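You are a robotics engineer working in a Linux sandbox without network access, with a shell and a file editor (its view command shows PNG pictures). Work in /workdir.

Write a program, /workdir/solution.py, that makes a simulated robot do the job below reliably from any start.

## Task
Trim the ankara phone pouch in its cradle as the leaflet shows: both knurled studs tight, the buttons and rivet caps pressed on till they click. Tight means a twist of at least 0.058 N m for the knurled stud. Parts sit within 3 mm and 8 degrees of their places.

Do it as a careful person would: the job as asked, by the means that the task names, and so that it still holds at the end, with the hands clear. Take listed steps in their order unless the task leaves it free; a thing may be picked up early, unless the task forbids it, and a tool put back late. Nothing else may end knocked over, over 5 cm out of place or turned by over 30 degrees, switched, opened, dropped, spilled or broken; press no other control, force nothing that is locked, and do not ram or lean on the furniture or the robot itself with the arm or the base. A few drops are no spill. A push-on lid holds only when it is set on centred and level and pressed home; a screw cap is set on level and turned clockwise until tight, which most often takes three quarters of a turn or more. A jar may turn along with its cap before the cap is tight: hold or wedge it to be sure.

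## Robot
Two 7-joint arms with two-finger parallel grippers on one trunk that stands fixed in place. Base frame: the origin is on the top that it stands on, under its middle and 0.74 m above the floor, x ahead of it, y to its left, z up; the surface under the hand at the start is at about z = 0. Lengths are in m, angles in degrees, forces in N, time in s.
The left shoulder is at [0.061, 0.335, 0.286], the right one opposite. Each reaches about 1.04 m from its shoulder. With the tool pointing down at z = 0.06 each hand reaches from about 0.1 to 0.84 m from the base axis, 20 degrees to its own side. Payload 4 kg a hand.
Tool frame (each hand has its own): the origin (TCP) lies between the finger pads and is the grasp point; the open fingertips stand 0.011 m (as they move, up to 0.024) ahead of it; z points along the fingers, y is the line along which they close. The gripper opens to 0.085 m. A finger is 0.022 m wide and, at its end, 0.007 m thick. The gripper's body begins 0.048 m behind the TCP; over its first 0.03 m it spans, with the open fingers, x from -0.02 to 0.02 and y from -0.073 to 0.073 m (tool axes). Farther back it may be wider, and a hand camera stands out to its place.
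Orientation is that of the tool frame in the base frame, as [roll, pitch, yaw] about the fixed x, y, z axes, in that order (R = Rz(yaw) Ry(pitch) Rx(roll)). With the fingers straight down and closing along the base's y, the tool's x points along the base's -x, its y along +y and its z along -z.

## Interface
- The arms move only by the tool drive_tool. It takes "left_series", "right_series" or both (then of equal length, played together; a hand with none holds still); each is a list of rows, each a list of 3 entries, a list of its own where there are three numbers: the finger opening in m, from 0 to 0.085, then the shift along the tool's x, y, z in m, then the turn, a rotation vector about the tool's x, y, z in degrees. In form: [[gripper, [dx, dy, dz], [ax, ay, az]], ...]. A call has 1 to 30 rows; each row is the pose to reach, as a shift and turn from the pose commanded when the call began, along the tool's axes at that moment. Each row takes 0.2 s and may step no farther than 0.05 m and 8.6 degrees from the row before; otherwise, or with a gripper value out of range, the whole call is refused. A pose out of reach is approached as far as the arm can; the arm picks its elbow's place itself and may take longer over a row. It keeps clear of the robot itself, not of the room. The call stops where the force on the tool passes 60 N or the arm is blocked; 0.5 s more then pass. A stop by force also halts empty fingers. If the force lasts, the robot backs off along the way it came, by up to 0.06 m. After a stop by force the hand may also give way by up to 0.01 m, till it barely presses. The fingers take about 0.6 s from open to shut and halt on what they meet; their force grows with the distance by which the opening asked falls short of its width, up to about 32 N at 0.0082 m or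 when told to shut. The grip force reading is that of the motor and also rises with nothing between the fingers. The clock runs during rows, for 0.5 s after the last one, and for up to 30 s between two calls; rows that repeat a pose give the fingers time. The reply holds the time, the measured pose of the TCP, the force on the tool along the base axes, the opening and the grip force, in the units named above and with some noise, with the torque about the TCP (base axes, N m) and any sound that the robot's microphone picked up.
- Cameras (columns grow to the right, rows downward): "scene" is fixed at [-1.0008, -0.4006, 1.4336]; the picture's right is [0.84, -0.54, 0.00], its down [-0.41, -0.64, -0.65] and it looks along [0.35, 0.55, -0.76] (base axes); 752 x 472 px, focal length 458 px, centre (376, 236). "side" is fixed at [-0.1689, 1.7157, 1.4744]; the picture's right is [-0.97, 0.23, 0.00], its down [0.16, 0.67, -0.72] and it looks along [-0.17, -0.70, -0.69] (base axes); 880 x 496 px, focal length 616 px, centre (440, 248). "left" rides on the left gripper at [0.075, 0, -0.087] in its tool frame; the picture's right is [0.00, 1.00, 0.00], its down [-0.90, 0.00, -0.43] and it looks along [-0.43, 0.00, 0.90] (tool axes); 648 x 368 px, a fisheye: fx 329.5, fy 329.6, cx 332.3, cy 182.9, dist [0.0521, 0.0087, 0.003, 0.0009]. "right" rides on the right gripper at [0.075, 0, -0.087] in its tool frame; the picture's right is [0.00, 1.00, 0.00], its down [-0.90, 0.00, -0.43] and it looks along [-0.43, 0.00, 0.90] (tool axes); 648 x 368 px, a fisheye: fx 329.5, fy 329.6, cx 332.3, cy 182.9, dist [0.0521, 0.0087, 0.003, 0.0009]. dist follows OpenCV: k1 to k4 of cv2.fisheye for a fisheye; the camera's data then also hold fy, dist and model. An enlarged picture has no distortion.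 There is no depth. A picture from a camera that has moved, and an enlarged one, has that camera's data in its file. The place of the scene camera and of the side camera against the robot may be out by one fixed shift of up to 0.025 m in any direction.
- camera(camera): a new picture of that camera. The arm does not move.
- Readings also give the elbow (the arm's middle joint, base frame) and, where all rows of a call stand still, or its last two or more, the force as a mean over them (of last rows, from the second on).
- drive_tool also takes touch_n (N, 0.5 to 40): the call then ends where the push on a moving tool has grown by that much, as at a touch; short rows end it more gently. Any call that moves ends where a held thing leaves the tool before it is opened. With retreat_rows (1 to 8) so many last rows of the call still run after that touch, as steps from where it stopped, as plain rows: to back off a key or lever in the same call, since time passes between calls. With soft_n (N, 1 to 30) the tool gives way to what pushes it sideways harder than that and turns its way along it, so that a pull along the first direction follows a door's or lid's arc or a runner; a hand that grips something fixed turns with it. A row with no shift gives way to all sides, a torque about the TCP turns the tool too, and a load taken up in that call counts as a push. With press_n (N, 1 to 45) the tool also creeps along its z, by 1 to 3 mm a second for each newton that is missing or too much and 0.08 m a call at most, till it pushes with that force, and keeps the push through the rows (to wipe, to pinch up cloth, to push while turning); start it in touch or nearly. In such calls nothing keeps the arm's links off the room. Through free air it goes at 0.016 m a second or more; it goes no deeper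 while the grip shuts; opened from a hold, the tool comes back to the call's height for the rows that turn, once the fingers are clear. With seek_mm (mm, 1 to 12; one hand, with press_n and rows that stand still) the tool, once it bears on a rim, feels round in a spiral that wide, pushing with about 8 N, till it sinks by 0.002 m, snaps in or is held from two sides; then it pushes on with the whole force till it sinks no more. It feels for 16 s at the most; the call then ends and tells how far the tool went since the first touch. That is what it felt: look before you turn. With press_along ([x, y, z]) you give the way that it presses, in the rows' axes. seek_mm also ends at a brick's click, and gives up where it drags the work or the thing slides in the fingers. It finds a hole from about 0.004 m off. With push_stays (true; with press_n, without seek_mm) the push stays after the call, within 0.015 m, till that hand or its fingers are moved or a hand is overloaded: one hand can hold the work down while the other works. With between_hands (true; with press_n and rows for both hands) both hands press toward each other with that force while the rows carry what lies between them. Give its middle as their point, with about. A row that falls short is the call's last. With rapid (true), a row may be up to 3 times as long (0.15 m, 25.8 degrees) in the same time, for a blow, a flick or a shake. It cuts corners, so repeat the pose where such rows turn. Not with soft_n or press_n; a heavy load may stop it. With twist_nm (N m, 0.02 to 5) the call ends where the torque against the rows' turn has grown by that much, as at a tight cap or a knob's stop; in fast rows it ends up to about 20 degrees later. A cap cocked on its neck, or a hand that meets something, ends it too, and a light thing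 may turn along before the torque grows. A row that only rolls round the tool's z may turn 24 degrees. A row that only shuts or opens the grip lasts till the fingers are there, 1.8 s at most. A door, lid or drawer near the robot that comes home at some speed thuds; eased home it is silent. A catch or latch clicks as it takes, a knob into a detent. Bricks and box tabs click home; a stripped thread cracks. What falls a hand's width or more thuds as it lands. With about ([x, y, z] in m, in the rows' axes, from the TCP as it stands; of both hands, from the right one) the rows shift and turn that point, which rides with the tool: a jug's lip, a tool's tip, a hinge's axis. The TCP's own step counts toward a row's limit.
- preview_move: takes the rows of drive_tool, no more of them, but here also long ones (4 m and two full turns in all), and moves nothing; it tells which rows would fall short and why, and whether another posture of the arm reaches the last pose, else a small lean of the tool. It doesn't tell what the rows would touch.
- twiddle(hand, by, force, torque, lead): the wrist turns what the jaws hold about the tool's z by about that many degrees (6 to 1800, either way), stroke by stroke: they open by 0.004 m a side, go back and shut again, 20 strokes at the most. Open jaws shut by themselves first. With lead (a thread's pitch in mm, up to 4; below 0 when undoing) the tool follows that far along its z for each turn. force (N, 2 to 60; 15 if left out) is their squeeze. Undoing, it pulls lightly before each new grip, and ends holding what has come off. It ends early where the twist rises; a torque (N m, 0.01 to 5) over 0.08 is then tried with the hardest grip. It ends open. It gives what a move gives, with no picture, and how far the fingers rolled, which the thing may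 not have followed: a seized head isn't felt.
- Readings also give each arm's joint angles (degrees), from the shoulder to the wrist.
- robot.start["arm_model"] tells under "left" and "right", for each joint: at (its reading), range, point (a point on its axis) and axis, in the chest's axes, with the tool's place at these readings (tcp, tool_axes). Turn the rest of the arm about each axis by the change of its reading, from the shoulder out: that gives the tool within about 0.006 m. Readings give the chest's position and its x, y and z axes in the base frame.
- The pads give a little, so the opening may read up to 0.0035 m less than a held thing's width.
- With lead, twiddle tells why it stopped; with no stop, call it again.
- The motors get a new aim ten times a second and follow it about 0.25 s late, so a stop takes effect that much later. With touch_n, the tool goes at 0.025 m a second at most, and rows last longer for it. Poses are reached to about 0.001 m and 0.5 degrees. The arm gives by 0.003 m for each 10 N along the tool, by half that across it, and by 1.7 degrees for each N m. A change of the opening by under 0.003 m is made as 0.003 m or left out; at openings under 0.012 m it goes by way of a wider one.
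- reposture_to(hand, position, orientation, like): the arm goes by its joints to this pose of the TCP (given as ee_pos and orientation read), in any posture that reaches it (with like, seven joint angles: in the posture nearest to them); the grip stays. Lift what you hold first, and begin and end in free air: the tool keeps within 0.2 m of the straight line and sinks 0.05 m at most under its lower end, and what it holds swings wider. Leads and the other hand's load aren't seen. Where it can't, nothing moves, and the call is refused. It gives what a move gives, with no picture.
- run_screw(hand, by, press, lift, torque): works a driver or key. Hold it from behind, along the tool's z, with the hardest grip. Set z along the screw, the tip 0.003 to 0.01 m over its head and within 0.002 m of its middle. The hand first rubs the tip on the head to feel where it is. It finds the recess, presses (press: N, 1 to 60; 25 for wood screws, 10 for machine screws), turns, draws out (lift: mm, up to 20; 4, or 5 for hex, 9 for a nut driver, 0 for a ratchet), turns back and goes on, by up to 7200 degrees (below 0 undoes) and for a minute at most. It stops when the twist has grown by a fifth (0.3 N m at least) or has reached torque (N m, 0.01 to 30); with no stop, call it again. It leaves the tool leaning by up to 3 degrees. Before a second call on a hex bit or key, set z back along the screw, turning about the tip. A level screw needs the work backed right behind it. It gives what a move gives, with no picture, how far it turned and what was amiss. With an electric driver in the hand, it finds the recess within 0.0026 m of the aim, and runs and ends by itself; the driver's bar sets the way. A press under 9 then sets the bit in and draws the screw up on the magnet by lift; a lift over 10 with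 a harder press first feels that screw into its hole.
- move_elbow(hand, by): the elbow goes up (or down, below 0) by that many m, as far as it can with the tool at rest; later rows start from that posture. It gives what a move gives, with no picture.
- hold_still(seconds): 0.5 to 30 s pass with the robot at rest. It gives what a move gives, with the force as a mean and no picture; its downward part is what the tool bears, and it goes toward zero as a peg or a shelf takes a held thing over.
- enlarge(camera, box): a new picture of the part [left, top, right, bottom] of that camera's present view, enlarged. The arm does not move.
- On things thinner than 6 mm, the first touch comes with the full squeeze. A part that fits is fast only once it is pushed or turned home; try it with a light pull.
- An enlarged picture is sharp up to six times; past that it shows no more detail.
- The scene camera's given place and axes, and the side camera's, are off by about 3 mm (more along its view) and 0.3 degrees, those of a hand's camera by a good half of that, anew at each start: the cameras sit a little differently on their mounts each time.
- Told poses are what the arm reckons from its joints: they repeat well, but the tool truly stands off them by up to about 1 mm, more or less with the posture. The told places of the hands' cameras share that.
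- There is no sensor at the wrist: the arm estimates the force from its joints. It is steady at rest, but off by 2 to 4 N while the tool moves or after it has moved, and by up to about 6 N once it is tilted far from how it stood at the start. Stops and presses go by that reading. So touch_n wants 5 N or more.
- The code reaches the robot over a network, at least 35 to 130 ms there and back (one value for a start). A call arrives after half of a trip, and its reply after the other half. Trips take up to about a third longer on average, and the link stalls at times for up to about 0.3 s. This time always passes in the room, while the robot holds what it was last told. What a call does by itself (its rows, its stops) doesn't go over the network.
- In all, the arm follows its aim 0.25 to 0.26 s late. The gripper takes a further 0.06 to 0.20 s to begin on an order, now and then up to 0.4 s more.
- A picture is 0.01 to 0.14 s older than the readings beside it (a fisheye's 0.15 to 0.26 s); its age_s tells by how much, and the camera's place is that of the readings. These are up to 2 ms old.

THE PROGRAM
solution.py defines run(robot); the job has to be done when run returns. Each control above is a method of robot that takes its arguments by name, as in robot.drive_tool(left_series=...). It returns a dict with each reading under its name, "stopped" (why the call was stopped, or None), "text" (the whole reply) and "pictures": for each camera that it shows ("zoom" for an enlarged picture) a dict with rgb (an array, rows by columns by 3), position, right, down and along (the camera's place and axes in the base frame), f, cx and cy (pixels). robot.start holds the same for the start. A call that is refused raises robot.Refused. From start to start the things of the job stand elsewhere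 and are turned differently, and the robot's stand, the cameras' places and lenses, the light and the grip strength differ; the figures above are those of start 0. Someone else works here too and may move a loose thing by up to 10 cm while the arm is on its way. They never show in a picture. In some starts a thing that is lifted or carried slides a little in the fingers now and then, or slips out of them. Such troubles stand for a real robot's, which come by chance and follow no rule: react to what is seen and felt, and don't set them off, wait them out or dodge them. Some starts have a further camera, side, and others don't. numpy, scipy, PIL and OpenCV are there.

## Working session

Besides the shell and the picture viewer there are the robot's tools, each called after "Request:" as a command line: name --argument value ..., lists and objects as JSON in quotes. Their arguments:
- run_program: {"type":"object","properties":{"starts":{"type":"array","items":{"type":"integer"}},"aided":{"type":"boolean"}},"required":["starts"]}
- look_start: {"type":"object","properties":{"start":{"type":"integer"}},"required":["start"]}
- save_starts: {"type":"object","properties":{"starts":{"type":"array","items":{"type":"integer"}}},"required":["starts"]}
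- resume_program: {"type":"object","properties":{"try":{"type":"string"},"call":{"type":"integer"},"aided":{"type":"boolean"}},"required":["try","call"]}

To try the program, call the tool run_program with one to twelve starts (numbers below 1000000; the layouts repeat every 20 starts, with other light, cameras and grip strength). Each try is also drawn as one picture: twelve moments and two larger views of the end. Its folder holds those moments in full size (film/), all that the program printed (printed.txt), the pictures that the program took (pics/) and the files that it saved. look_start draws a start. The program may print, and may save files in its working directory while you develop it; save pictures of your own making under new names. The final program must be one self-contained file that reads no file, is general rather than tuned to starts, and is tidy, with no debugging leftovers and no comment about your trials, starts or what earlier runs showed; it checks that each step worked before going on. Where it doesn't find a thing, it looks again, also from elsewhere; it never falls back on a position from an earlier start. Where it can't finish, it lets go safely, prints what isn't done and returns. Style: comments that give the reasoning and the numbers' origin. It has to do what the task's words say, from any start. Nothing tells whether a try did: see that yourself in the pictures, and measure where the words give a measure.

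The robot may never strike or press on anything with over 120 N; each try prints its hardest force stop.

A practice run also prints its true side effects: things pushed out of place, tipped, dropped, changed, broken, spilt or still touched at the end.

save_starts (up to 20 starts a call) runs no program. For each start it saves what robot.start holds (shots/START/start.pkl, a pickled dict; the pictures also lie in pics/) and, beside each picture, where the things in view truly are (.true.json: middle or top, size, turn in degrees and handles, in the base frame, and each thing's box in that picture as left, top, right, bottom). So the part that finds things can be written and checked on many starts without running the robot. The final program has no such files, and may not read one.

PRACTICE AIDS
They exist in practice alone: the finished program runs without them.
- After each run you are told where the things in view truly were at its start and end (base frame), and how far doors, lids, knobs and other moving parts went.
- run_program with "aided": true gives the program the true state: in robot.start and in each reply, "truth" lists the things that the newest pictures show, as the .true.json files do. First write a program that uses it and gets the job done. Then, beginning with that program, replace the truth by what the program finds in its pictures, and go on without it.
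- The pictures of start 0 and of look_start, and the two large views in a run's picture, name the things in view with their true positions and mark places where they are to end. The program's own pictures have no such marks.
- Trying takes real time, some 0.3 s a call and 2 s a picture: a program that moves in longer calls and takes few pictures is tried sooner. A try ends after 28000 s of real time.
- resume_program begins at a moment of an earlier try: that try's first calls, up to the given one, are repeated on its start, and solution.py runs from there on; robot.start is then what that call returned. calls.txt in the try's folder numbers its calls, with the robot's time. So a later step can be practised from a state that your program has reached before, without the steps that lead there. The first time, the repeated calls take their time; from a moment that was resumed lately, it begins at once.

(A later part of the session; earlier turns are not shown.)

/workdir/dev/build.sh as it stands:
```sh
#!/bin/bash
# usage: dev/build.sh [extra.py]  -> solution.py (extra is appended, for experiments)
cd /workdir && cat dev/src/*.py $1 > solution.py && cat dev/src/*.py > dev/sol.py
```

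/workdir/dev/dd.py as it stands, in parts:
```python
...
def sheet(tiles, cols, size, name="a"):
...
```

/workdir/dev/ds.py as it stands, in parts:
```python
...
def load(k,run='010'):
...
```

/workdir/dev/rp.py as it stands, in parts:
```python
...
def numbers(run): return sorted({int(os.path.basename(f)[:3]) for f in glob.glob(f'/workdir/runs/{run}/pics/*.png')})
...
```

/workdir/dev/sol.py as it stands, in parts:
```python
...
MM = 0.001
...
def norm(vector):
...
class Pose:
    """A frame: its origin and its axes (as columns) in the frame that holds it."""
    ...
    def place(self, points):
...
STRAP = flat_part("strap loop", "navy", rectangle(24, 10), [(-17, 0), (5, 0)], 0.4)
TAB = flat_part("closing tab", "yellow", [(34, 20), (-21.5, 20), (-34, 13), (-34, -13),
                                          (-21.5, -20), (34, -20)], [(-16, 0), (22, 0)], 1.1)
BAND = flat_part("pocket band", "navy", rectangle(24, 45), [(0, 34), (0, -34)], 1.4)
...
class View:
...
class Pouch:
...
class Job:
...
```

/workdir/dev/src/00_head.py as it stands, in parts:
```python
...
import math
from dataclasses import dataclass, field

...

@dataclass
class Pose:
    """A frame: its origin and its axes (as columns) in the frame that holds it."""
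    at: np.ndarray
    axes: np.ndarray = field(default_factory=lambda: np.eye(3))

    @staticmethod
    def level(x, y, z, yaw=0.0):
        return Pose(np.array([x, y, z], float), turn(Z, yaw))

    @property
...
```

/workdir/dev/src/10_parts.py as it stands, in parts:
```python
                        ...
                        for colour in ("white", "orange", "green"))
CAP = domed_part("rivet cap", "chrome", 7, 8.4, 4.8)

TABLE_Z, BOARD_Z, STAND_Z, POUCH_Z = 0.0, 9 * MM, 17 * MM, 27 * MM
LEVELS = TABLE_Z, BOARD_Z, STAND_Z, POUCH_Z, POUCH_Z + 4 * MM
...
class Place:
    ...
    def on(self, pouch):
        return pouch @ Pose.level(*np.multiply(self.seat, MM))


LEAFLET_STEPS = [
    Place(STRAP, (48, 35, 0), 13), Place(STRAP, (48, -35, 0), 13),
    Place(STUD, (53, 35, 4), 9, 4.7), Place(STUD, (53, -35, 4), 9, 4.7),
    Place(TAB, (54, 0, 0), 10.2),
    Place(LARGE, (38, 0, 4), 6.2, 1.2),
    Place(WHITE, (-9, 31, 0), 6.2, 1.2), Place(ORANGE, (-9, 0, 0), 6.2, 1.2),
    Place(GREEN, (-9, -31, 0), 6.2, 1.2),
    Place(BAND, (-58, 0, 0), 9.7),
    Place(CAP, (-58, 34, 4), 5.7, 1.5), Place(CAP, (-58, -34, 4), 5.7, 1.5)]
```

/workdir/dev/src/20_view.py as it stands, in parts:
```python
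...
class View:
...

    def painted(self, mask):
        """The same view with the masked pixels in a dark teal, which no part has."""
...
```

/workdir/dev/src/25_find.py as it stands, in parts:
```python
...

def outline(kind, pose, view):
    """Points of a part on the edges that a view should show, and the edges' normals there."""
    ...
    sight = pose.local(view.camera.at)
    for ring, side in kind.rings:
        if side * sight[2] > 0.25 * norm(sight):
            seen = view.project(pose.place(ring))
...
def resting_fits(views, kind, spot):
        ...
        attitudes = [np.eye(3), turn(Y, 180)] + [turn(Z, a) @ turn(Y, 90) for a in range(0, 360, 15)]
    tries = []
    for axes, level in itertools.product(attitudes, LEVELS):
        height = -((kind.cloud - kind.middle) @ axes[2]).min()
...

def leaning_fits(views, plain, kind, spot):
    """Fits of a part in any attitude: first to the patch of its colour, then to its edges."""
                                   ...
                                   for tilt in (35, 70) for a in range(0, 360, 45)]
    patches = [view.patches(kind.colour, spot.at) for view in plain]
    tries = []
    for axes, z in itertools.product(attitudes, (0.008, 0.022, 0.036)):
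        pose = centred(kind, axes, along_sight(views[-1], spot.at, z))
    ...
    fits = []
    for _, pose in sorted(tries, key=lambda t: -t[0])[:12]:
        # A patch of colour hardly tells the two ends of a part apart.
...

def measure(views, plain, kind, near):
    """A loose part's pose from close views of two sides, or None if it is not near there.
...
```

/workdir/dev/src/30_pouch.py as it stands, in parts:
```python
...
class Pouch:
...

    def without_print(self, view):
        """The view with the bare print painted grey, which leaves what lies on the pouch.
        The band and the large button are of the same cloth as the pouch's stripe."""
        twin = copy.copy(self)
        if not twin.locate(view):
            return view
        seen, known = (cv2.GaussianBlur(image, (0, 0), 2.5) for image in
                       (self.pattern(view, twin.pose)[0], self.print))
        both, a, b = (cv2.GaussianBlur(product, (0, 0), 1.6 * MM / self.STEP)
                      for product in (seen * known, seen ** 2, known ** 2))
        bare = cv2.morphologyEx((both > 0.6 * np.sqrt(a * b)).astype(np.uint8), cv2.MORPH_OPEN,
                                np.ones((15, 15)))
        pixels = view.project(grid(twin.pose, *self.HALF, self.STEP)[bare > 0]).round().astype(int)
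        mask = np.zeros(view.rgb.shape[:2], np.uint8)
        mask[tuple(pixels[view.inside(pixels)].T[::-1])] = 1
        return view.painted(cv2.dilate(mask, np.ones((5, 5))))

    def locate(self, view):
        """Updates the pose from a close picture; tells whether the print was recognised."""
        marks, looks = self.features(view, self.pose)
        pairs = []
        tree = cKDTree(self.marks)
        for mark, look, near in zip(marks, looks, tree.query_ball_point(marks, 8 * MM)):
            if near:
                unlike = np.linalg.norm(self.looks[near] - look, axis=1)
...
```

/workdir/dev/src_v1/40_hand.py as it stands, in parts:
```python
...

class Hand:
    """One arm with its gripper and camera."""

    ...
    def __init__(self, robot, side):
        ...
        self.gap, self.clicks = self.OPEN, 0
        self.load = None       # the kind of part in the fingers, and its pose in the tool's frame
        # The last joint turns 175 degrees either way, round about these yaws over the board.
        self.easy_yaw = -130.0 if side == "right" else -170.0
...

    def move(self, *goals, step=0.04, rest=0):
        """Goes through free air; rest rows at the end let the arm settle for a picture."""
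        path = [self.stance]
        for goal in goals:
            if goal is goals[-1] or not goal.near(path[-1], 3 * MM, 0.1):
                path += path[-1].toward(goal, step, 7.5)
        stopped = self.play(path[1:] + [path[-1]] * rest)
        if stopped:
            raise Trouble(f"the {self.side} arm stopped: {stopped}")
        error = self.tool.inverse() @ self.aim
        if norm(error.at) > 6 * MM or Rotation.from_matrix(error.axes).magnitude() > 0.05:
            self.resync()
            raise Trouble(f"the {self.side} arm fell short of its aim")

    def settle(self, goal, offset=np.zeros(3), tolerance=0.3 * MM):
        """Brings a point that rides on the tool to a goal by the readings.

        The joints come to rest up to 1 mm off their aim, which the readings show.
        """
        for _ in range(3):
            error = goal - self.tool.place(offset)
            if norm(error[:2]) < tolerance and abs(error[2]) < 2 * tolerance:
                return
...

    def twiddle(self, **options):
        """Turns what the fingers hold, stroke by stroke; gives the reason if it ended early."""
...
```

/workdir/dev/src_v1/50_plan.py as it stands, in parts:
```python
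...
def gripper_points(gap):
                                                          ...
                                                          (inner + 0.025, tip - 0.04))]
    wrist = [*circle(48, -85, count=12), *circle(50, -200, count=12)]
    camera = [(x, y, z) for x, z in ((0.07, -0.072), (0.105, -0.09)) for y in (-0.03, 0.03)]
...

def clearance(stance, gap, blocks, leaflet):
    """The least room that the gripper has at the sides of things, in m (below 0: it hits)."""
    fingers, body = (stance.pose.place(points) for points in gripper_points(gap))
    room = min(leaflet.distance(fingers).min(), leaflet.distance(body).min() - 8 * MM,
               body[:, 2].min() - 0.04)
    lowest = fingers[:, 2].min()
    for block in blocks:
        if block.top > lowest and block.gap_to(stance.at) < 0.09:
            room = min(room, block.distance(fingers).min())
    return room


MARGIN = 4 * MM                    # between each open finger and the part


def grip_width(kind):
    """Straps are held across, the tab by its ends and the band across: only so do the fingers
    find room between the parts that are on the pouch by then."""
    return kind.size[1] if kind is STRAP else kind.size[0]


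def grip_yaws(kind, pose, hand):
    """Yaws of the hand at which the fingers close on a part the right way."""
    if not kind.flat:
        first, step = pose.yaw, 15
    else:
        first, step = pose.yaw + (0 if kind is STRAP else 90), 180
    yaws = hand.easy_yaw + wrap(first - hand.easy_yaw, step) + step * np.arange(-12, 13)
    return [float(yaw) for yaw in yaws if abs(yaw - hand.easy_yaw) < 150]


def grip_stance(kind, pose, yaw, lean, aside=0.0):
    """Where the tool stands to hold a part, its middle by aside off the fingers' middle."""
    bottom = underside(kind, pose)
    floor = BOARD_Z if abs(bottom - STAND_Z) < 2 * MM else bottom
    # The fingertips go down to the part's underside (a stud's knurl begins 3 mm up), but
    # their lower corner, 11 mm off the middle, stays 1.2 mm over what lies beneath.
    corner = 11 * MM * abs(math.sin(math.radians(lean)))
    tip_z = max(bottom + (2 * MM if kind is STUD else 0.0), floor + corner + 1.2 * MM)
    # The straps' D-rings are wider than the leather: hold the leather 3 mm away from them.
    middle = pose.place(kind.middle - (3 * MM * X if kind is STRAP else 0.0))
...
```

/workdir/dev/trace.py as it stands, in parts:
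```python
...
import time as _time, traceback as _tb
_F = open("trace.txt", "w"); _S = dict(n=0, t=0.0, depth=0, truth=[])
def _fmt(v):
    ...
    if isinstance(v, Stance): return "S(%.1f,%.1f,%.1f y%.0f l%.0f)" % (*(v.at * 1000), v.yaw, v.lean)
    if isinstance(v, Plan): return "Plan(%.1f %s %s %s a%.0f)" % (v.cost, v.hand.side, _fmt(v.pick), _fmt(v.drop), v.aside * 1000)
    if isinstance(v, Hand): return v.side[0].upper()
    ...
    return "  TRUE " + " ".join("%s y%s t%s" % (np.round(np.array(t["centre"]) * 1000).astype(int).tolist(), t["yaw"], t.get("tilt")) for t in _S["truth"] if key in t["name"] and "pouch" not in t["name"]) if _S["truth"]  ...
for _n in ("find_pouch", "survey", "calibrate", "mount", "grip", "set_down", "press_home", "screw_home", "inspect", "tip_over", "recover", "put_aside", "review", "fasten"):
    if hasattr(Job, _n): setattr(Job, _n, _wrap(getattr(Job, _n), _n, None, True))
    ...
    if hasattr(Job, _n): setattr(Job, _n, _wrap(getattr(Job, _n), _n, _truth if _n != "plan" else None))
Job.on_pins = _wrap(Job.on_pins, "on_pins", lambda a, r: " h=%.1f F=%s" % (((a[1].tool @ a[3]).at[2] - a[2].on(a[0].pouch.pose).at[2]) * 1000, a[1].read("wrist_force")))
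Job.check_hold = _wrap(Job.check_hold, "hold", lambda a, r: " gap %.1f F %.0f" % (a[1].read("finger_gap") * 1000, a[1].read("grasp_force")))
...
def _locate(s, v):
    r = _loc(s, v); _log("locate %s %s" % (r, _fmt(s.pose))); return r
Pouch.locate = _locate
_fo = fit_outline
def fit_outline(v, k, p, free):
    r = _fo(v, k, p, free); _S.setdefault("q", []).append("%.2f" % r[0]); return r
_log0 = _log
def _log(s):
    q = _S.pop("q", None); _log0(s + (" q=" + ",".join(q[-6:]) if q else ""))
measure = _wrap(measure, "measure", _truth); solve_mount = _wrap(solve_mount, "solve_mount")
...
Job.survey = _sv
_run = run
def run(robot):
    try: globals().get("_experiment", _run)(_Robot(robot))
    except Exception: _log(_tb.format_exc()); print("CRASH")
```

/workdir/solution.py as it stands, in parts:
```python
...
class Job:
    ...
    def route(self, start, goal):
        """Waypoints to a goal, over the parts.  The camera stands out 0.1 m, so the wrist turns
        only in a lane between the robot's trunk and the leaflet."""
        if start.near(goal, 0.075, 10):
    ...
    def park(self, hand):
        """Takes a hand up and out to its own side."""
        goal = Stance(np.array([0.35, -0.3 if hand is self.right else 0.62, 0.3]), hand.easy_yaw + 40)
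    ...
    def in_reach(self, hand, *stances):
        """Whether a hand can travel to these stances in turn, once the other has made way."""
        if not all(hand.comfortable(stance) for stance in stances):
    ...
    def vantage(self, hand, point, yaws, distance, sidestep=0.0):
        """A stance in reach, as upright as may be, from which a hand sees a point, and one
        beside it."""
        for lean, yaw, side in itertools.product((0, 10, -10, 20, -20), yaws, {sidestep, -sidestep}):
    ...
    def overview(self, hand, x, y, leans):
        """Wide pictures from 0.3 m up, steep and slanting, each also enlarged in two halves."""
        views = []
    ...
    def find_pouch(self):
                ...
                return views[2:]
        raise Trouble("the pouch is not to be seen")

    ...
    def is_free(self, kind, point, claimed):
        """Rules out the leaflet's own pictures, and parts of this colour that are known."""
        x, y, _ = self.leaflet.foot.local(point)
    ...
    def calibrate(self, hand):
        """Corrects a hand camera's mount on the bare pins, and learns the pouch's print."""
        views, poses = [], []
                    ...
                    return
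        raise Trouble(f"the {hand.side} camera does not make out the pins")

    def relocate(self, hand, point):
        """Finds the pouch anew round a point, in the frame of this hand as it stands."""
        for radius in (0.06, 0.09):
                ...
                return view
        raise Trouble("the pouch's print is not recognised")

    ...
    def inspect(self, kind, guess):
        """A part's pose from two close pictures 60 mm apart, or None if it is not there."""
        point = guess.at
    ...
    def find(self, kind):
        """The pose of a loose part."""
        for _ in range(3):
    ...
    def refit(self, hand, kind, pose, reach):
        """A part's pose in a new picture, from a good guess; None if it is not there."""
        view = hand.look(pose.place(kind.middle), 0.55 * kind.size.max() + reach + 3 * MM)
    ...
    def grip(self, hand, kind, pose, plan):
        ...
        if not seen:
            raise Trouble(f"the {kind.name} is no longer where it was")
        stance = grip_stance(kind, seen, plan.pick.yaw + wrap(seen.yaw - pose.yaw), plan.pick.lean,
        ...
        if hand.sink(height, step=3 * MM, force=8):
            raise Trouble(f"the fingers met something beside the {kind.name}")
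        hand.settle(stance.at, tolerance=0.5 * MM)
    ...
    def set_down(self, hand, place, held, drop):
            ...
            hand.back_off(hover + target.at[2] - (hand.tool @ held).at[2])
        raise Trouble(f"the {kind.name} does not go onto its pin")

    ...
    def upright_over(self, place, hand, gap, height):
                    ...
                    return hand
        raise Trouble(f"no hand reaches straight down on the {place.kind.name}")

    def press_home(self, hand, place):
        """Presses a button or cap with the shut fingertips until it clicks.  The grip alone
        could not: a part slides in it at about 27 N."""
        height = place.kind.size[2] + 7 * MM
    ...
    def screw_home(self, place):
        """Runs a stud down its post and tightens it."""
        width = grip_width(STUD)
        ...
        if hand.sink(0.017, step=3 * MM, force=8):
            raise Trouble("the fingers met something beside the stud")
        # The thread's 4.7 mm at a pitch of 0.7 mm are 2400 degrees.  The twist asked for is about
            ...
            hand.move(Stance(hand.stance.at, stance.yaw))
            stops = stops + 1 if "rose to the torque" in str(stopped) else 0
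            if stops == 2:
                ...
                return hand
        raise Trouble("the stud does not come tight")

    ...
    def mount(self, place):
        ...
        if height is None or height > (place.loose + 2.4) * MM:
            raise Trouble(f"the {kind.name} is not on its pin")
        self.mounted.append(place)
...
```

```bash
cd /workdir; python3 - <<'E'
p='dev/src/25_find.py'; s=open(p).read()
s=s.replace('''def leaning_fits(views, plain, kind, spot):''','''def leaning_fits(views, patches, kind, spot):''')
s=s.replace('''    patches = [view.patches(kind.colour, spot.at) for view in plain]
    tries = []
''','''    tries = []
''')
a=s.index('def measure(')
s=s[:a]+'''def colour_verdict(patches, kind, pose):
    """How much more of the part's colour there is within its outline than just outside it."""
    verdicts = []
    for view in patches:
        middle = view.project(pose.place(kind.middle))
        spokes = view.project(pose.place(outline(kind, pose, view, rings=False)[0])) - middle
        beyond = 1 + 2.5 * MM * view.scale(pose.at) / np.linalg.norm(spokes, axis=1, keepdims=True)
        rows = middle + np.array([0.4 * spokes, 0.65 * spokes, 0.85 * spokes, beyond * spokes])
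        likeness = np.maximum(sample(view.rgb[..., 0], rows) - 100.0, 0).mean(1) / 150
        verdicts.append(likeness[:3].mean() - likeness[3])
    return float(np.mean(verdicts))


def measure(views, plain, kind, near):
    """A loose part's pose from close views of two sides, or None if it is not near there.

    plain holds the same views with what is known to have the part's colour painted out.
    """
    spots = candidates(plain[-1:], kind, grid(Pose(near), 0.06, 0.06, MM), 3)
    patches = [view.patches(kind.colour, near) for view in plain]
    for score, spot in sorted(spots, key=lambda s: norm(s[1].at - near)):
        if score < 0.15 or norm(spot.at - near) > 0.04:
            continue
        # A free fit catches more stray edges than a bound one, most of all on metal, whose
        # sides mirror the ground.  So it has to be clearly better.
        fits = [(share, (0.25 if kind.metal else 0.12) - 0.08 * (abs(pose.tilt - 90) < 45), pose)
                for share, pose in resting_fits(views, kind, spot)]
        fits += [(share, 0.0, pose) for share, pose in leaning_fits(views, patches, kind, spot)]
        rated = []
        for share, bonus, pose in fits:
            colour = colour_verdict(patches, kind, pose)
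            if share > 0.3 and underside(kind, pose) > -3 * MM:
                rated.append((share + bonus + 0.3 * colour + 0.2 * hole_verdict(views, kind, pose), share, colour, pose))
        if rated:
            best = max(rated, key=lambda fit: fit[0])
            LOGQ.append(best)
            if best[1] + best[2] > 0.95:
                return best[3]
    return None
LOGQ=[]
'''
s=s.replace("def outline(kind, pose, view):","def outline(kind, pose, view, rings=True):").replace("    for ring, side in kind.rings:\n","    for ring, side in kind.rings if rings else ():\n")
open(p,'w').write(s)
E
dev/build.sh; cat > dev/t_false.py <<'E'
import sys; sys.path.insert(0,'/workdir/dev')
from t_drop import *
KEY={STRAP:'strap loop',TAB:'tab',BAND:'band',STUD:'stud',LARGE:'large',WHITE:'white cov',ORANGE:'orange cov',GREEN:'green cov',CAP:'rivet'}
R=[]
for i,(name, kind, views, t, pouch, learn, al) in enumerate(cases()):
    if i%2!=int(sys.argv[1]): continue
    c=np.array(t['centre'])
    P=Pouch(pouch)
    for v,q in learn: P.learn(v,q)
    navy=[P.without_print(v) for v in views]
    for k in KEY:
        LOGQ.clear()
        measure(views,navy if k.colour=='navy' else views,k,c)
        for m,s,col,p in LOGQ:
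            ok=min([norm(centre(k,p)-u['centre']) for u in al if KEY[k] in u['name']]+[1])<0.007
            if not ok or k is kind: R.append((k.name,ok,s,col,name,p.tilt,t['tilt']))
pickle.dump(R,open('/tmp/R%s.pkl'%sys.argv[1],'wb'))
E
export OMP_NUM_THREADS=1; (python3 dev/t_false.py 0 & python3 dev/t_false.py 1; wait); cat > /tmp/s.py <<'E'
import pickle
R=pickle.load(open('/tmp/R0.pkl','rb'))+pickle.load(open('/tmp/R1.pkl','rb'))
for k in sorted({r[0] for r in R}):
    f=lambda r:"%s:%.2f+%.2f(%d/%d)"%(r[4],r[2],r[3],r[5],r[6])
    print(k,'\n TRUE ',*map(f,sorted([r for r in R if r[0]==k and r[1]],key=lambda r:r[2]+r[3])[:5]),'\n FALSE',*map(f,sorted([r for r in R if r[0]==k and not r[1]],key=lambda r:-r[2]-r[3])[:4]))
E
python3 /tmp/s.py
```

```text
closing tab 
 TRUE  2.14:0.62+0.88(36/36) 4.7:0.79+1.00(21/22) 8.10:0.82+0.99(0/0) 7.11:0.84+1.00(0/0) 1.11:0.88+0.98(8/9) 
 FALSE
green button 
 TRUE  2.10:0.67+0.99(24/35) 4.15:0.76+0.96(147/146) 9.15:0.90+0.96(31/30) 1.16:0.88+0.99(36/38) 7.8:0.89+0.99(28/30) 
 FALSE
knurled stud 
 TRUE  2.11:0.58+0.68(0/0) 1.17:0.62+0.67(0/0) 1.7:0.63+0.67(0/0) 8.17:0.69+0.74(89/90) 7.15:0.66+0.78(89/90) 
 FALSE 2.14:0.44+0.61(89/36) 8.16:0.51+0.52(54/14) 2.8:0.54+0.48(89/0) 7.16:0.45+0.57(89/0)
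large button 
 TRUE  8.16:0.86+0.84(14/14) 9.14:0.77+0.97(31/30) 4.6:0.79+0.98(23/23) 1.12:0.78+0.99(171/171) 7.16:0.96+0.90(1/0) 
 FALSE 9.6:0.43+0.76(58/35) 1.11:0.51+0.64(71/9) 7.7:0.39+0.67(30/0) 8.7:0.42+0.63(47/11)
orange button 
 TRUE  4.14:0.88+0.96(180/180) 7.14:0.89+1.00(180/180) 2.7:0.93+1.00(0/0) 9.7:0.96+1.00(0/0) 8.14:0.99+1.00(25/24) 
 FALSE
pocket band 
 TRUE  1.8:0.35+0.94(20/17) 7.13:0.50+0.87(18/16) 8.8:0.55+0.90(0/0) 4.13:0.47+0.99(14/16) 9.11:0.58+0.93(41/40) 
 FALSE 9.8:0.34+0.62(45/0) 9.6:0.31+0.35(34/35)
rivet cap 
 TRUE  2.6:0.72+0.02(0/0) 4.9:0.64+0.17(0/0) 9.12:0.56+0.29(89/90) 1.6:0.61+0.32(0/0) 8.12:0.76+0.27(180/171) 
 FALSE 4.11:0.66+0.47(0/0) 9.13:0.67+0.45(0/180) 8.11:0.53+0.53(0/0) 7.10:0.55+0.48(0/0)
strap loop 
 TRUE  9.8:0.70+0.81(0/0) 7.7:0.73+0.90(0/0) 4.10:0.71+1.00(0/180) 1.9:0.82+1.00(0/180) 2.13:0.92+0.93(7/7) 
 FALSE 9.6:0.73+1.00(34/35) 9.10:0.46+0.71(0/0) 7.14:0.42+0.73(21/180) 4.13:0.38+0.67(16/16)
white button 
 TRUE  2.9:0.74+0.69(23/25) 1.13:0.74+0.84(45/132) 9.13:0.82+0.87(180/180) 7.10:0.87+0.86(0/0) 8.11:0.92+0.85(0/0) 
 FALSE 9.10:0.45+0.58(127/0) 8.12:0.39+0.64(89/171) 4.9:0.41+0.44(116/0) 2.6:0.51+0.33(89/0)
```

```bash
cd /workdir; python3 - <<'E'
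import pickle
R=pickle.load(open('/tmp/R0.pkl','rb'))+pickle.load(open('/tmp/R1.pkl','rb'))
f=lambda r:"%s:%.2f+%.2f(%d/%d)"%(r[4],r[2],r[3],r[5],r[6])
print(*map(f,[r for r in R if r[0]=='rivet cap' and r[1]]))
print(*map(f,sorted([r for r in R if r[0]=='rivet cap' and not r[1]],key=lambda r:-r[2])[:20]))
E
cat dev/t_survey2.py; python3 dev/t_survey2.py 2>&1 | tail -22 | cut -c1-200
```

```text
1.6:0.61+0.32(0/0) 2.6:0.72+0.02(0/0) 4.8:0.80+0.74(34/0) 4.9:0.64+0.17(0/0) 7.6:0.56+0.63(0/0) 8.6:0.61+0.59(0/0) 8.12:0.76+0.27(180/171) 9.10:0.67+0.83(89/0) 9.12:0.56+0.29(89/90)
9.13:0.67+0.45(0/180) 4.11:0.66+0.47(0/0) 7.10:0.55+0.48(0/0) 8.11:0.53+0.53(0/0) 1.17:0.52+-0.32(89/0) 9.6:0.50+0.07(89/35) 2.10:0.50+0.41(89/35) 8.17:0.50+0.15(89/90) 1.16:0.48+0.40(89/38) 4.9:0.48+0.17(89/0) 1.10:0.46+0.31(89/21) 2.6:0.46+0.16(89/0) 8.7:0.46+0.54(89/11) 8.15:0.45+0.48(89/20) 8.9:0.45+0.30(89/0) 1.17:0.45+0.46(89/0) 1.10:0.44+0.36(89/21) 2.14:0.42+0.42(89/36) 1.7:0.42+-0.18(89/0) 2.13:0.42+0.17(89/7)
from rp import *
import time
for k in [0,2,3,4,5,6,7,8,11,12,14,19]:
    run=f'012_start{k}';T=truth0(k)
    ns=[n for n in numbers(run) if 0<n<40]
    V=[view(run,n) for n in ns]
    last=max(i for i,v in enumerate(V) if v.dist is not None)+3;V=V[:last]
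    x,y=[t for t in T if 'phone' in t['name']][0]['centre'][:2]
    out=[];t0=time.time()
    for n,kind in KN.items():
        if sys.argv[1:] and n.split()[0] not in sys.argv[1:]: continue
        pts=grid(Pose.level(x+0.06,y-0.06,0.011 if kind is STUD else 0.021),0.3,0.48,0.003 if kind.flat else 0.0015)
        tr=[np.array(t['centre']) for t in T if n in t['name']]
        c=[c for c in candidates(V,kind,pts,10) if c[1].at[0]<x+0.21 or abs(c[1].at[1]-y)>0.24][:len(tr)+1]
        out.append(n[:3]+':'+' '.join('%.2f%s'%(s,'' if (d:=min(norm((p.at-t)[:2]) for t in tr))<0.024 else '*'+(str(np.round((p.at[:2]-[x,y])*1000).astype(int)) if s>.3 else '')) for s,p in c).replace('0.','.'))
    print(k,len(V),'|'.join(out),round(time.time()-t0,1))
0 15 str:.95 .95 .64*[36 63]|tab:.82|ban:.92 .36*[36 42]|stu:.87 .86 .30|lar:.95 .52*[  58 -174]|whi:.96 .39*[-54 -46]|ora:.90 .21*|gre:.95|riv:.92 .88 .56*[-55  45] 7.4
2 15 str:.83 .80 .59*[36 63]|tab:.82|ban:.86 .33*[30 48]|stu:.91 .88 .26|lar:.83 .50*[  55 -172]|whi:.95 .51*[ 208 -198]|ora:.92 .19*|gre:.93|riv:.85 .76 .55*[-57  44] 7.5
3 15 str:.79 .78 .59*[39 63]|tab:.84|ban:.79 .31*[33 51]|stu:.97 .84 .31|lar:.74 .51*[  60 -174]|whi:.97 .42*[  27 -190]|ora:.94 .29*|gre:.94|riv:.82 .79 .50*[  66 -134] 7.1
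4 18 str:.91 .89 .65*[36 66]|tab:.82|ban:.90 .36*[39 45]|stu:.89 .87 .40|lar:.87 .52*[  62 -266]|whi:.94 .58*[194 255]|ora:.84 .18*|gre:.96|riv:.85 .83 .63*[-102  -41] 8.5
5 18 str:.94 .94 .66*[39 63]|tab:.81|ban:.90 .35*[42 39]|stu:.85 .82 .22|lar:.93 .52*[  60 -177]|whi:.95 .51*[ 198 -208]|ora:.83|gre:.95|riv:.81 .81 .62*[  49 -288] 8.9
6 15 str:.92 .92 .63*[36 60]|tab:.83|ban:.83 .34*[36 39]|stu:.93 .85 .18|lar:.88 .51*[  57 -249]|whi:.95 .53*[ 208 -165]|ora:.91 .15*|gre:.95|riv:.81 .80 .71 7.1
7 18 str:.89 .87 .62*[39 63]|tab:.82|ban:.85 .31*[42 39]|stu:.94 .81 .17*|lar:.77 .56*[  62 -174]|whi:.96 .50*[ 201 -195]|ora:.87 .21*|gre:.92|riv:.83 .81 .49*[  49 -195] 8.7
8 18 str:.82 .77 .64*[33 60]|tab:.82|ban:.80 .31*[36 39]|stu:.91 .88 .23*|lar:.77 .52*[  55 -159]|whi:.95 .54*[ 195 -124]|ora:.87 .24*|gre:.92|riv:.86 .84 .62 9.1
11 18 str:.89 .86 .62*[39 63]|tab:.84|ban:.82 .35*[39 39]|stu:.96 .90 .18|lar:.83 .51*[  60 -252]|whi:.94 .60*[207 209]|ora:.89 .21*|gre:.95|riv:.85 .85 .62 8.7
12 15 str:.90 .88 .63*[33 60]|tab:.82|ban:.85 .34*[27 39]|stu:.92 .88 .26|lar:.89 .51*[  55 -177]|whi:.95 .53*[ 204 -198]|ora:.91 .20*|gre:.95|riv:.87 .83 .66 7.1
14 18 str:.84 .83 .61*[39 66]|tab:.84|ban:.81 .31*[42 39]|stu:.91 .89 .18|lar:.79 .53*[  60 -268]|whi:.97 .55*[205 150]|ora:.87 .32*[-183 -236]|gre:.96|riv:.81 .81 .55*[-85  46] 8.9
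19 15 str:.90 .89 .57*[ 42 -21]|tab:.86|ban:.80 .28*|stu:.93 .89 .60|lar:.86 .52*[  60 -174]|whi:.94 .51*[ 190 -242]|ora:.93 .22*|gre:.94|riv:.75 .66 .50*[ 40 -99] 7.4
```

```bash
cd /workdir; python3 - <<'E'
p='dev/src/25_find.py'; s=open(p).read()
a=s.index('        rated = []')
s=s[:a]+'''        rated = []
        for share, bonus, pose in fits:
            if share > 0.3 and underside(kind, pose) > -3 * MM:
                colour = colour_verdict(patches, kind, pose)
                # Share and colour add up to 1.3 or more on a part, and to under 1.2 on anything
                # else; brass reads 0.1 less, and chrome can be told by its edges alone.
                sure = share > 0.53 if kind is CAP else share + colour > 1.25 - 0.1 * kind.metal
                merit = share + bonus + 0.3 * colour + 0.2 * hole_verdict(views, kind, pose)
                rated += [(merit, pose)] if sure else []
        if rated:
            return max(rated, key=lambda fit: fit[0])[1]
    return None
'''
open(p,'w').write(s)
E
dev/build.sh; bash dev/td.sh | tr '|' '\n' | grep "BAD" | paste - - -; cat > /tmp/t.py <<'E'
import sys; sys.path.insert(0,'/workdir/dev')
from t_drop import *
import rp
T=[];done=set()
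for name, kind, views, t, pouch, learn, al in cases():
    k=name.split('.')[0]
    if k in done: continue
    done.add(k); run='013_start'+k
    P=Pouch(learn[-1][1])
    for v,q in learn: P.learn(v,q)
    V=[rp.view(run,n) for n in rp.numbers(run) if 0<n<40]
    last=max(i for i,v in enumerate(V) if v.dist is not None)+3;V=V[:last]
    o=[]
    for v in V:
        shown=v.plan(grid(P.pose,.089,.049,.002))[1].mean()
        if shown>0.05:
            t0=time.time(); w=P.without_print(v); o.append("%s%.1f:%s"%('F' if v.dist is not None else 'z',shown,'Y' if w is not v else 'n'))
            if w is not v and len(T)<8: T.append(w.rgb)
    print(k,*o)
sheet(T,4,380)
E
python3 /tmp/t.py
```

```text
0 1.14 rivet  None 0s BAD 	 0 4.8 rivet 0.63 0.78 [0, -1, 0] t34 2s BAD 	 0 7.16 large 0.77 0.51 [-1, 0, -5] t180 4s BAD 
 0 9.10 rivet 0.67 0.73 [0, 1, -1] t90 2s BAD 	35 2.10 green 0.59 0.67 [-1, -1, -1] t25 2s BAD 	 36 2.14 closi 0.35 0.44 [3, -1, 4] t27 1s BAD 
37 2.16 strap 0.24 0.26 None 3s BAD 	 132 1.13 white 0.43 0.84 [-1, 0, 2] t46 2s BAD 	 171 8.12 rivet 0.76 0.41 [-2, -1, -1] t180 2s BAD 
1 F1.0:n z0.1:Y z1.0:Y F1.0:n z0.1:Y z0.9:Y F1.0:n z1.0:Y F0.4:n z0.4:n F1.0:n z1.0:Y
2 F1.0:n z0.2:Y z0.9:Y F1.0:n z0.1:Y z0.9:Y F1.0:n z1.0:Y F0.4:n z0.4:Y F1.0:n z1.0:Y
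4 F1.0:n z1.0:Y F0.5:n z1.0:Y F1.0:n z1.0:Y F1.0:n z1.0:Y F0.5:n z0.5:n F1.0:n z1.0:Y
7 F1.0:n z1.0:Y F1.0:n z1.0:Y F1.0:n z1.0:Y F1.0:n z1.0:Y F0.5:n z0.5:Y F1.0:n z1.0:Y
8 F1.0:n z1.0:Y F1.0:n z1.0:Y F1.0:n z1.0:Y F1.0:n z1.0:Y F0.5:n z0.5:Y F1.0:n z1.0:Y
9 F1.0:n z1.0:Y F1.0:n z1.0:Y F1.0:n z1.0:Y F1.0:n z1.0:Y F0.5:n z0.5:Y F1.0:n z1.0:Y
```

View /workdir/view/a.png

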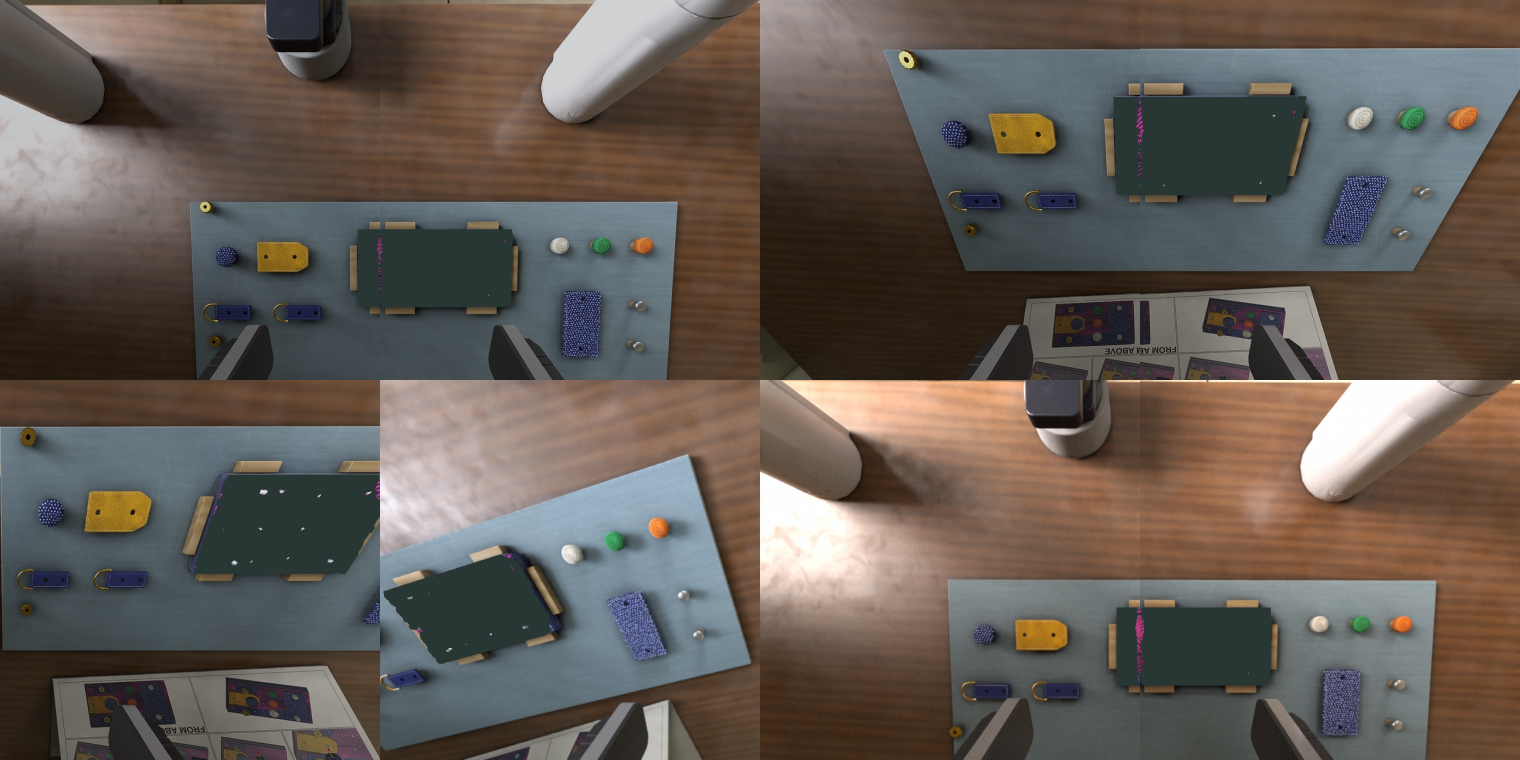

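```bash
cd /workdir; python3 - <<'E'
p='dev/src/25_find.py'; s=open(p).read()
s=s.replace("key=lambda t: -t[0])[:12]:","key=lambda t: -t[0])[:24]:")
open(p,'w').write(s)

p='dev/src/30_pouch.py'; s=open(p).read()
a=s.index('    def without_print'); b=s.index('    def locate')
s=s[:a]+'''    def without_print(self, view):
        """The view with the bare print painted out, which leaves what lies on the pouch.

        The band and the large button are of the same cloth as the pouch's stripe.  A view too
        coarse to recognise the print loses the whole top.
        """
        twin = copy.copy(self)
        if not twin.locate(view):
            return view.painted(view.cover(CLOTH, self.pose))
        seen, known = (cv2.GaussianBlur(image, (0, 0), 2.5)
                       for image in (self.pattern(view, twin.pose)[0], self.print))
        both, a, b = (cv2.GaussianBlur(product, (0, 0), 1.6 * MM / self.STEP)
                      for product in (seen * known, seen ** 2, known ** 2))
        bare = cv2.morphologyEx((both > 0.6 * np.sqrt(a * b)).astype(np.uint8), cv2.MORPH_OPEN,
                                np.ones((15, 15)))
        pixels = view.project(grid(twin.pose, *self.HALF, self.STEP)[bare > 0]).round().astype(int)
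        mask = np.zeros(view.rgb.shape[:2], np.uint8)
        mask[tuple(pixels[view.inside(pixels)].T[::-1])] = 1
        return view.painted(cv2.dilate(mask, np.ones((5, 5))))

'''+s[b:]
s=s.replace('''        marks, looks = self.features(view, self.pose)
        pairs = []
''','''        marks, looks = self.features(view, self.pose)
        if not len(marks) or not len(self.marks):
            return False
        pairs = []
''')
open(p,'w').write(s)

p='dev/src/20_view.py'; s=open(p).read()
s=s.replace('''    def painted(self, mask):''','''    def cover(self, kind, pose):
        """A mask of the pixels that a thing covers, with a rim of 1.5 mm."""
        mask = np.zeros(self.rgb.shape[:2], np.uint8)
        hull = cv2.convexHull(np.clip(self.project(pose.place(kind.cloud)), -9999, 9999).astype(np.int32))
        cv2.fillConvexPoly(mask, hull, 1)
        return cv2.polylines(mask, [hull], True, 1, math.ceil(3 * MM * self.scale(pose.at)))

    def painted(self, mask):''')
open(p,'w').write(s)

p='dev/src/10_parts.py'; s=open(p).read()
s=s.replace('''        return pouch @ Pose.level(*np.multiply(self.seat, MM))
''','''        return pouch @ Pose.level(*np.multiply(self.seat, MM))

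    def on_pins(self, height):
        """A part that missed stands on the tips, 4 mm or more higher than one that went on."""
        return height < (self.loose + 2.4) * MM

    def holds(self, pouch, pose):
        """Whether a part at a pose sits on this place's pins."""
        error = self.on(pouch).inverse() @ pose
        askew = wrap(error.yaw, 180 if self.kind is BAND else 360) if self.kind.flat else 0.0
        return (norm(error.at[:2]) < 3 * MM and self.on_pins(abs(error.at[2]))
                and error.tilt < 12 and abs(askew) < 5)
''')
open(p,'w').write(s)

p='dev/src/40_hand.py'; s=open(p).read()
a=s.index('    def move(self'); b=s.index('    def settle')
s=s[:a]+'''    def move(self, *goals, step=0.04, rest=0):
        """Goes through free air; rest rows at the end let the arm settle for a picture."""
        for _ in range(2):
            path = [self.stance]
            for goal in goals:
                if goal is goals[-1] or not goal.near(path[-1], 3 * MM, 0.1):
                    path += path[-1].toward(goal, step, 7.5)
            stopped = self.play(path[1:] + [path[-1]] * rest)
            if stopped:
                raise Trouble(f"the {self.side} arm stopped: {stopped}")
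            error = self.tool.inverse() @ self.aim
            if norm(error.at) < 5 * MM and Rotation.from_matrix(error.axes).magnitude() < 0.05:
                return
            # Rows count from the commanded pose, which after a stop is known only to a degree;
            # over a long way that adds up, and a short second move makes it good.
            self.resync()
            goals = goals[-1:]
            if norm(self.read("wrist_force")) > 12:
                break
        raise Trouble(f"the {self.side} arm fell short of its aim")

'''+s[b:]
s=s.replace("        self.load = None       # the kind of part in the fingers, and its pose in the tool's frame\n","        self.load = None\n")
s=s.replace('''class Hand:
''','''@dataclass
class Load:
    """A part in the fingers: its pose in the tool's frame and its width between the pads."""
    kind: Kind
    held: Pose
    width: float


class Hand:
''')
s=s.replace('''    def twiddle(self''','''    def holds_load(self):
        """The pads give up to 3.5 mm; empty fingers shut to the 5 mm less that is asked."""
        return bool(self.load) and -4 * MM < self.read("finger_gap") - self.load.width < 3 * MM

    def check_hold(self):
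        if not self.holds_load():
            raise Trouble(f"the {self.load.kind.name} is not in the fingers")

    def let_go(self):
        """Opens by 3 mm a side, which also fences in a part that would roll, and rises."""
        self.set_gap(self.load.width + 6 * MM if self.load else self.read("finger_gap") + 6 * MM)
        self.load = None
        self.back_off(0.02)

    def twiddle(self''')
open(p,'w').write(s)

p='dev/src/50_plan.py'; s=open(p).read()
a=s.index('def clearance(')
s=s[:a]+'''def clearance(stance, gap, blocks, leaflet):
    """The least room that the gripper has from things, in m (below 0: it hits)."""
    fingers, body = (stance.pose.place(points) for points in gripper_points(gap))
    room = min(leaflet.distance(fingers).min(), leaflet.distance(body).min() - 8 * MM,
               body[:, 2].min() - 0.015)
    for block in blocks:
        if block.top > fingers[:, 2].min() and block.gap_to(stance.at) < 0.09:
            room = min(room, block.distance(fingers).min())
        if block.top > body[:, 2].min() - 0.01:
            # The body's points are few, so each stands for all within 30 mm round it.
            over = body[block.distance(body * [1, 1, 0] - Z) < 0.03, 2]
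            room = min(room, over.min(initial=1.0) - block.top - 3 * MM)
    return room


MARGIN = 4 * MM                    # between each open finger and the part


def on_stand(kind, pose):
    return abs(underside(kind, pose) - STAND_Z) < 0.1 * MM


def grip_line(kind, pose):
    """The yaw at which the fingers close on a part rightly, and its period.

    Straps are held across, the tab by its ends and the band across: only so do the fingers
    find room between the parts that are on the pouch by then.  A round part that lies aslant
    is held across its axis, so that leaning the hand rights it.
    """
    if kind.flat:
        x, y, _ = pose.axes[:, 1 if kind is STRAP else 0]
        return math.degrees(math.atan2(-x, y)), 180
    x, y, _ = pose.axes[:, 2]
    return (math.degrees(math.atan2(y, x)), 180) if math.hypot(x, y) > 0.2 else (pose.yaw, 15)


def grip_yaws(kind, pose, hand):
    first, step = grip_line(kind, pose)
    yaws = hand.easy_yaw + wrap(first - hand.easy_yaw, step) + step * np.arange(-12, 13)
    return [float(yaw) for yaw in yaws if abs(yaw - hand.easy_yaw) < 150]


def grip_width(kind, pose):
    return float(np.ptp(pose.place(kind.cloud) @ turn(Z, grip_line(kind, pose)[0]) @ Y))


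def grip_stance(kind, pose, yaw, lean, aside):
    """Where the tool stands to hold a part, by aside off the fingers' middle, and how much
    less deep than wished the fingers then reach down its sides."""
    axes = attitude(yaw, lean)
    # The straps' D-rings are wider than the leather: hold the leather 3 mm away from them.
    middle = pose.place(kind.middle - (3 * MM * X if kind is STRAP else 0.0)) + aside * axes[:, 0]
    # The fingertips go down to the part's underside (a stud's knurl begins 3 mm up), but
    # their lower corner, 11 mm off the middle, stays 1.2 mm over what lies beneath.
    width = grip_width(kind, pose)
    wished = kind.middle[2] - 2 * MM * (kind is STUD) + abs(axes[:, 1] @ pose.axes[:, 2]) * width / 2
    floor = BOARD_Z if on_stand(kind, pose) else underside(kind, pose)
    depth = min(wished, (floor + 1.2 * MM + 11 * MM * abs(axes[2, 0]) - middle[2]) / axes[2, 2])
    return Stance(middle + axes[:, 2] * (depth - fingertip(width)), yaw, lean), depth


def facing(point, yaw, lean, distance):
    """The stance that has a point in the middle of the picture, this far ahead of the TCP."""
    ahead = [0.075 - 0.478 * (distance + 0.087), 0.0, distance]
    return Stance(point - attitude(yaw, lean) @ ahead, yaw, lean)


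@dataclass
class Plan:
    cost: float
    hand: Hand
    pick: Stance
    aside: float
    drop: Stance = None
    to_seat: bool = False


class Planner:
    """Weighs the ways to take a part from where it lies to its seat, or to a free spot.

    Costs count about one for each mm of room that is missing or each 4 degrees of lean.
    """

    HOVER = 0.04       # of the fingertips over the board, before a part is laid down

    def __init__(self, kind, pose, pouch, blocks, leaflet, failures):
        self.kind, self.pose, self.pouch = kind, pose, pouch
        self.blocks, self.leaflet, self.failures = blocks, leaflet, failures
        self.gap = grip_width(kind, pose) + 2 * MARGIN

    def cost(self, hand, stance, wanted):
        if not all(hand.comfortable(s) for s in (stance, stance.shifted(0.07 * Z))):
            return math.inf
        short = max(0.0, wanted - clearance(stance, self.gap, self.blocks, self.leaflet)) / MM
        again = sum(hand is other and stance.near(failed, 0.015, 20) for other, failed in self.failures)
        return short + 0.3 * short ** 2 + ((stance.yaw - hand.easy_yaw) / 130) ** 4 + 6 * again

    def picks(self, hand, lean, aside):
        for yaw in grip_yaws(self.kind, self.pose, hand):
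            stance, depth = grip_stance(self.kind, self.pose, yaw, lean, aside)
            if depth > 0.5 * MM:
                shallow = max(0.0, 0.4 * self.kind.middle[2] - depth) / MM
                cost = self.cost(hand, stance, 5 * MM) + abs(aside) / (3 * MM) + shallow
                if cost < 40:
                    yield Plan(cost, hand, stance, aside)

    def to_seat(self, hands, place):
        """Plans with room for the fingers at both ends, as upright as the arm can do it."""
        kind, target, plans = self.kind, place.on(self.pouch), []
        for lean, hand, aside in itertools.product((0, 6, -6, 12, -12, 18, -18, 25, -25), hands,
                                                   (0.0,) if kind.flat else (0.0, 4 * MM, -4 * MM)):
            leaning = (abs(lean) + 2 * (lean < 0)) / 4
            if plans and leaning > min(plan.cost for plan in plans) + 4:
                break
            ends = {}
            for plan in self.picks(hand, lean, aside):
                held = plan.pick.pose.inverse() @ self.pose
                for yaw in grip_yaws(kind, target, hand):
                    # Straps and the tab have a right way round.
                    if kind in (STRAP, TAB) and (attitude(yaw, lean) @ held.axes)[:, 0] @ target.axes[:, 0] < 0:
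                        continue
                    drop = Stance(target.at - attitude(yaw, lean) @ held.at, yaw, lean)
                    if yaw not in ends or kind.flat:
                        ends[yaw] = self.cost(hand, drop.shifted(max(place.loose, 1.5) * MM * Z), 3 * MM)
                    plans.append(replace(plan, drop=drop, to_seat=True, cost=plan.cost + leaning
                                         + ends[yaw] + abs(yaw - plan.pick.yaw) / 300))
        return plans

    def free_spots(self, hand, lean):
        """(cost, stance) over the empty strip of board beyond the pouch, best first."""
        spots = []
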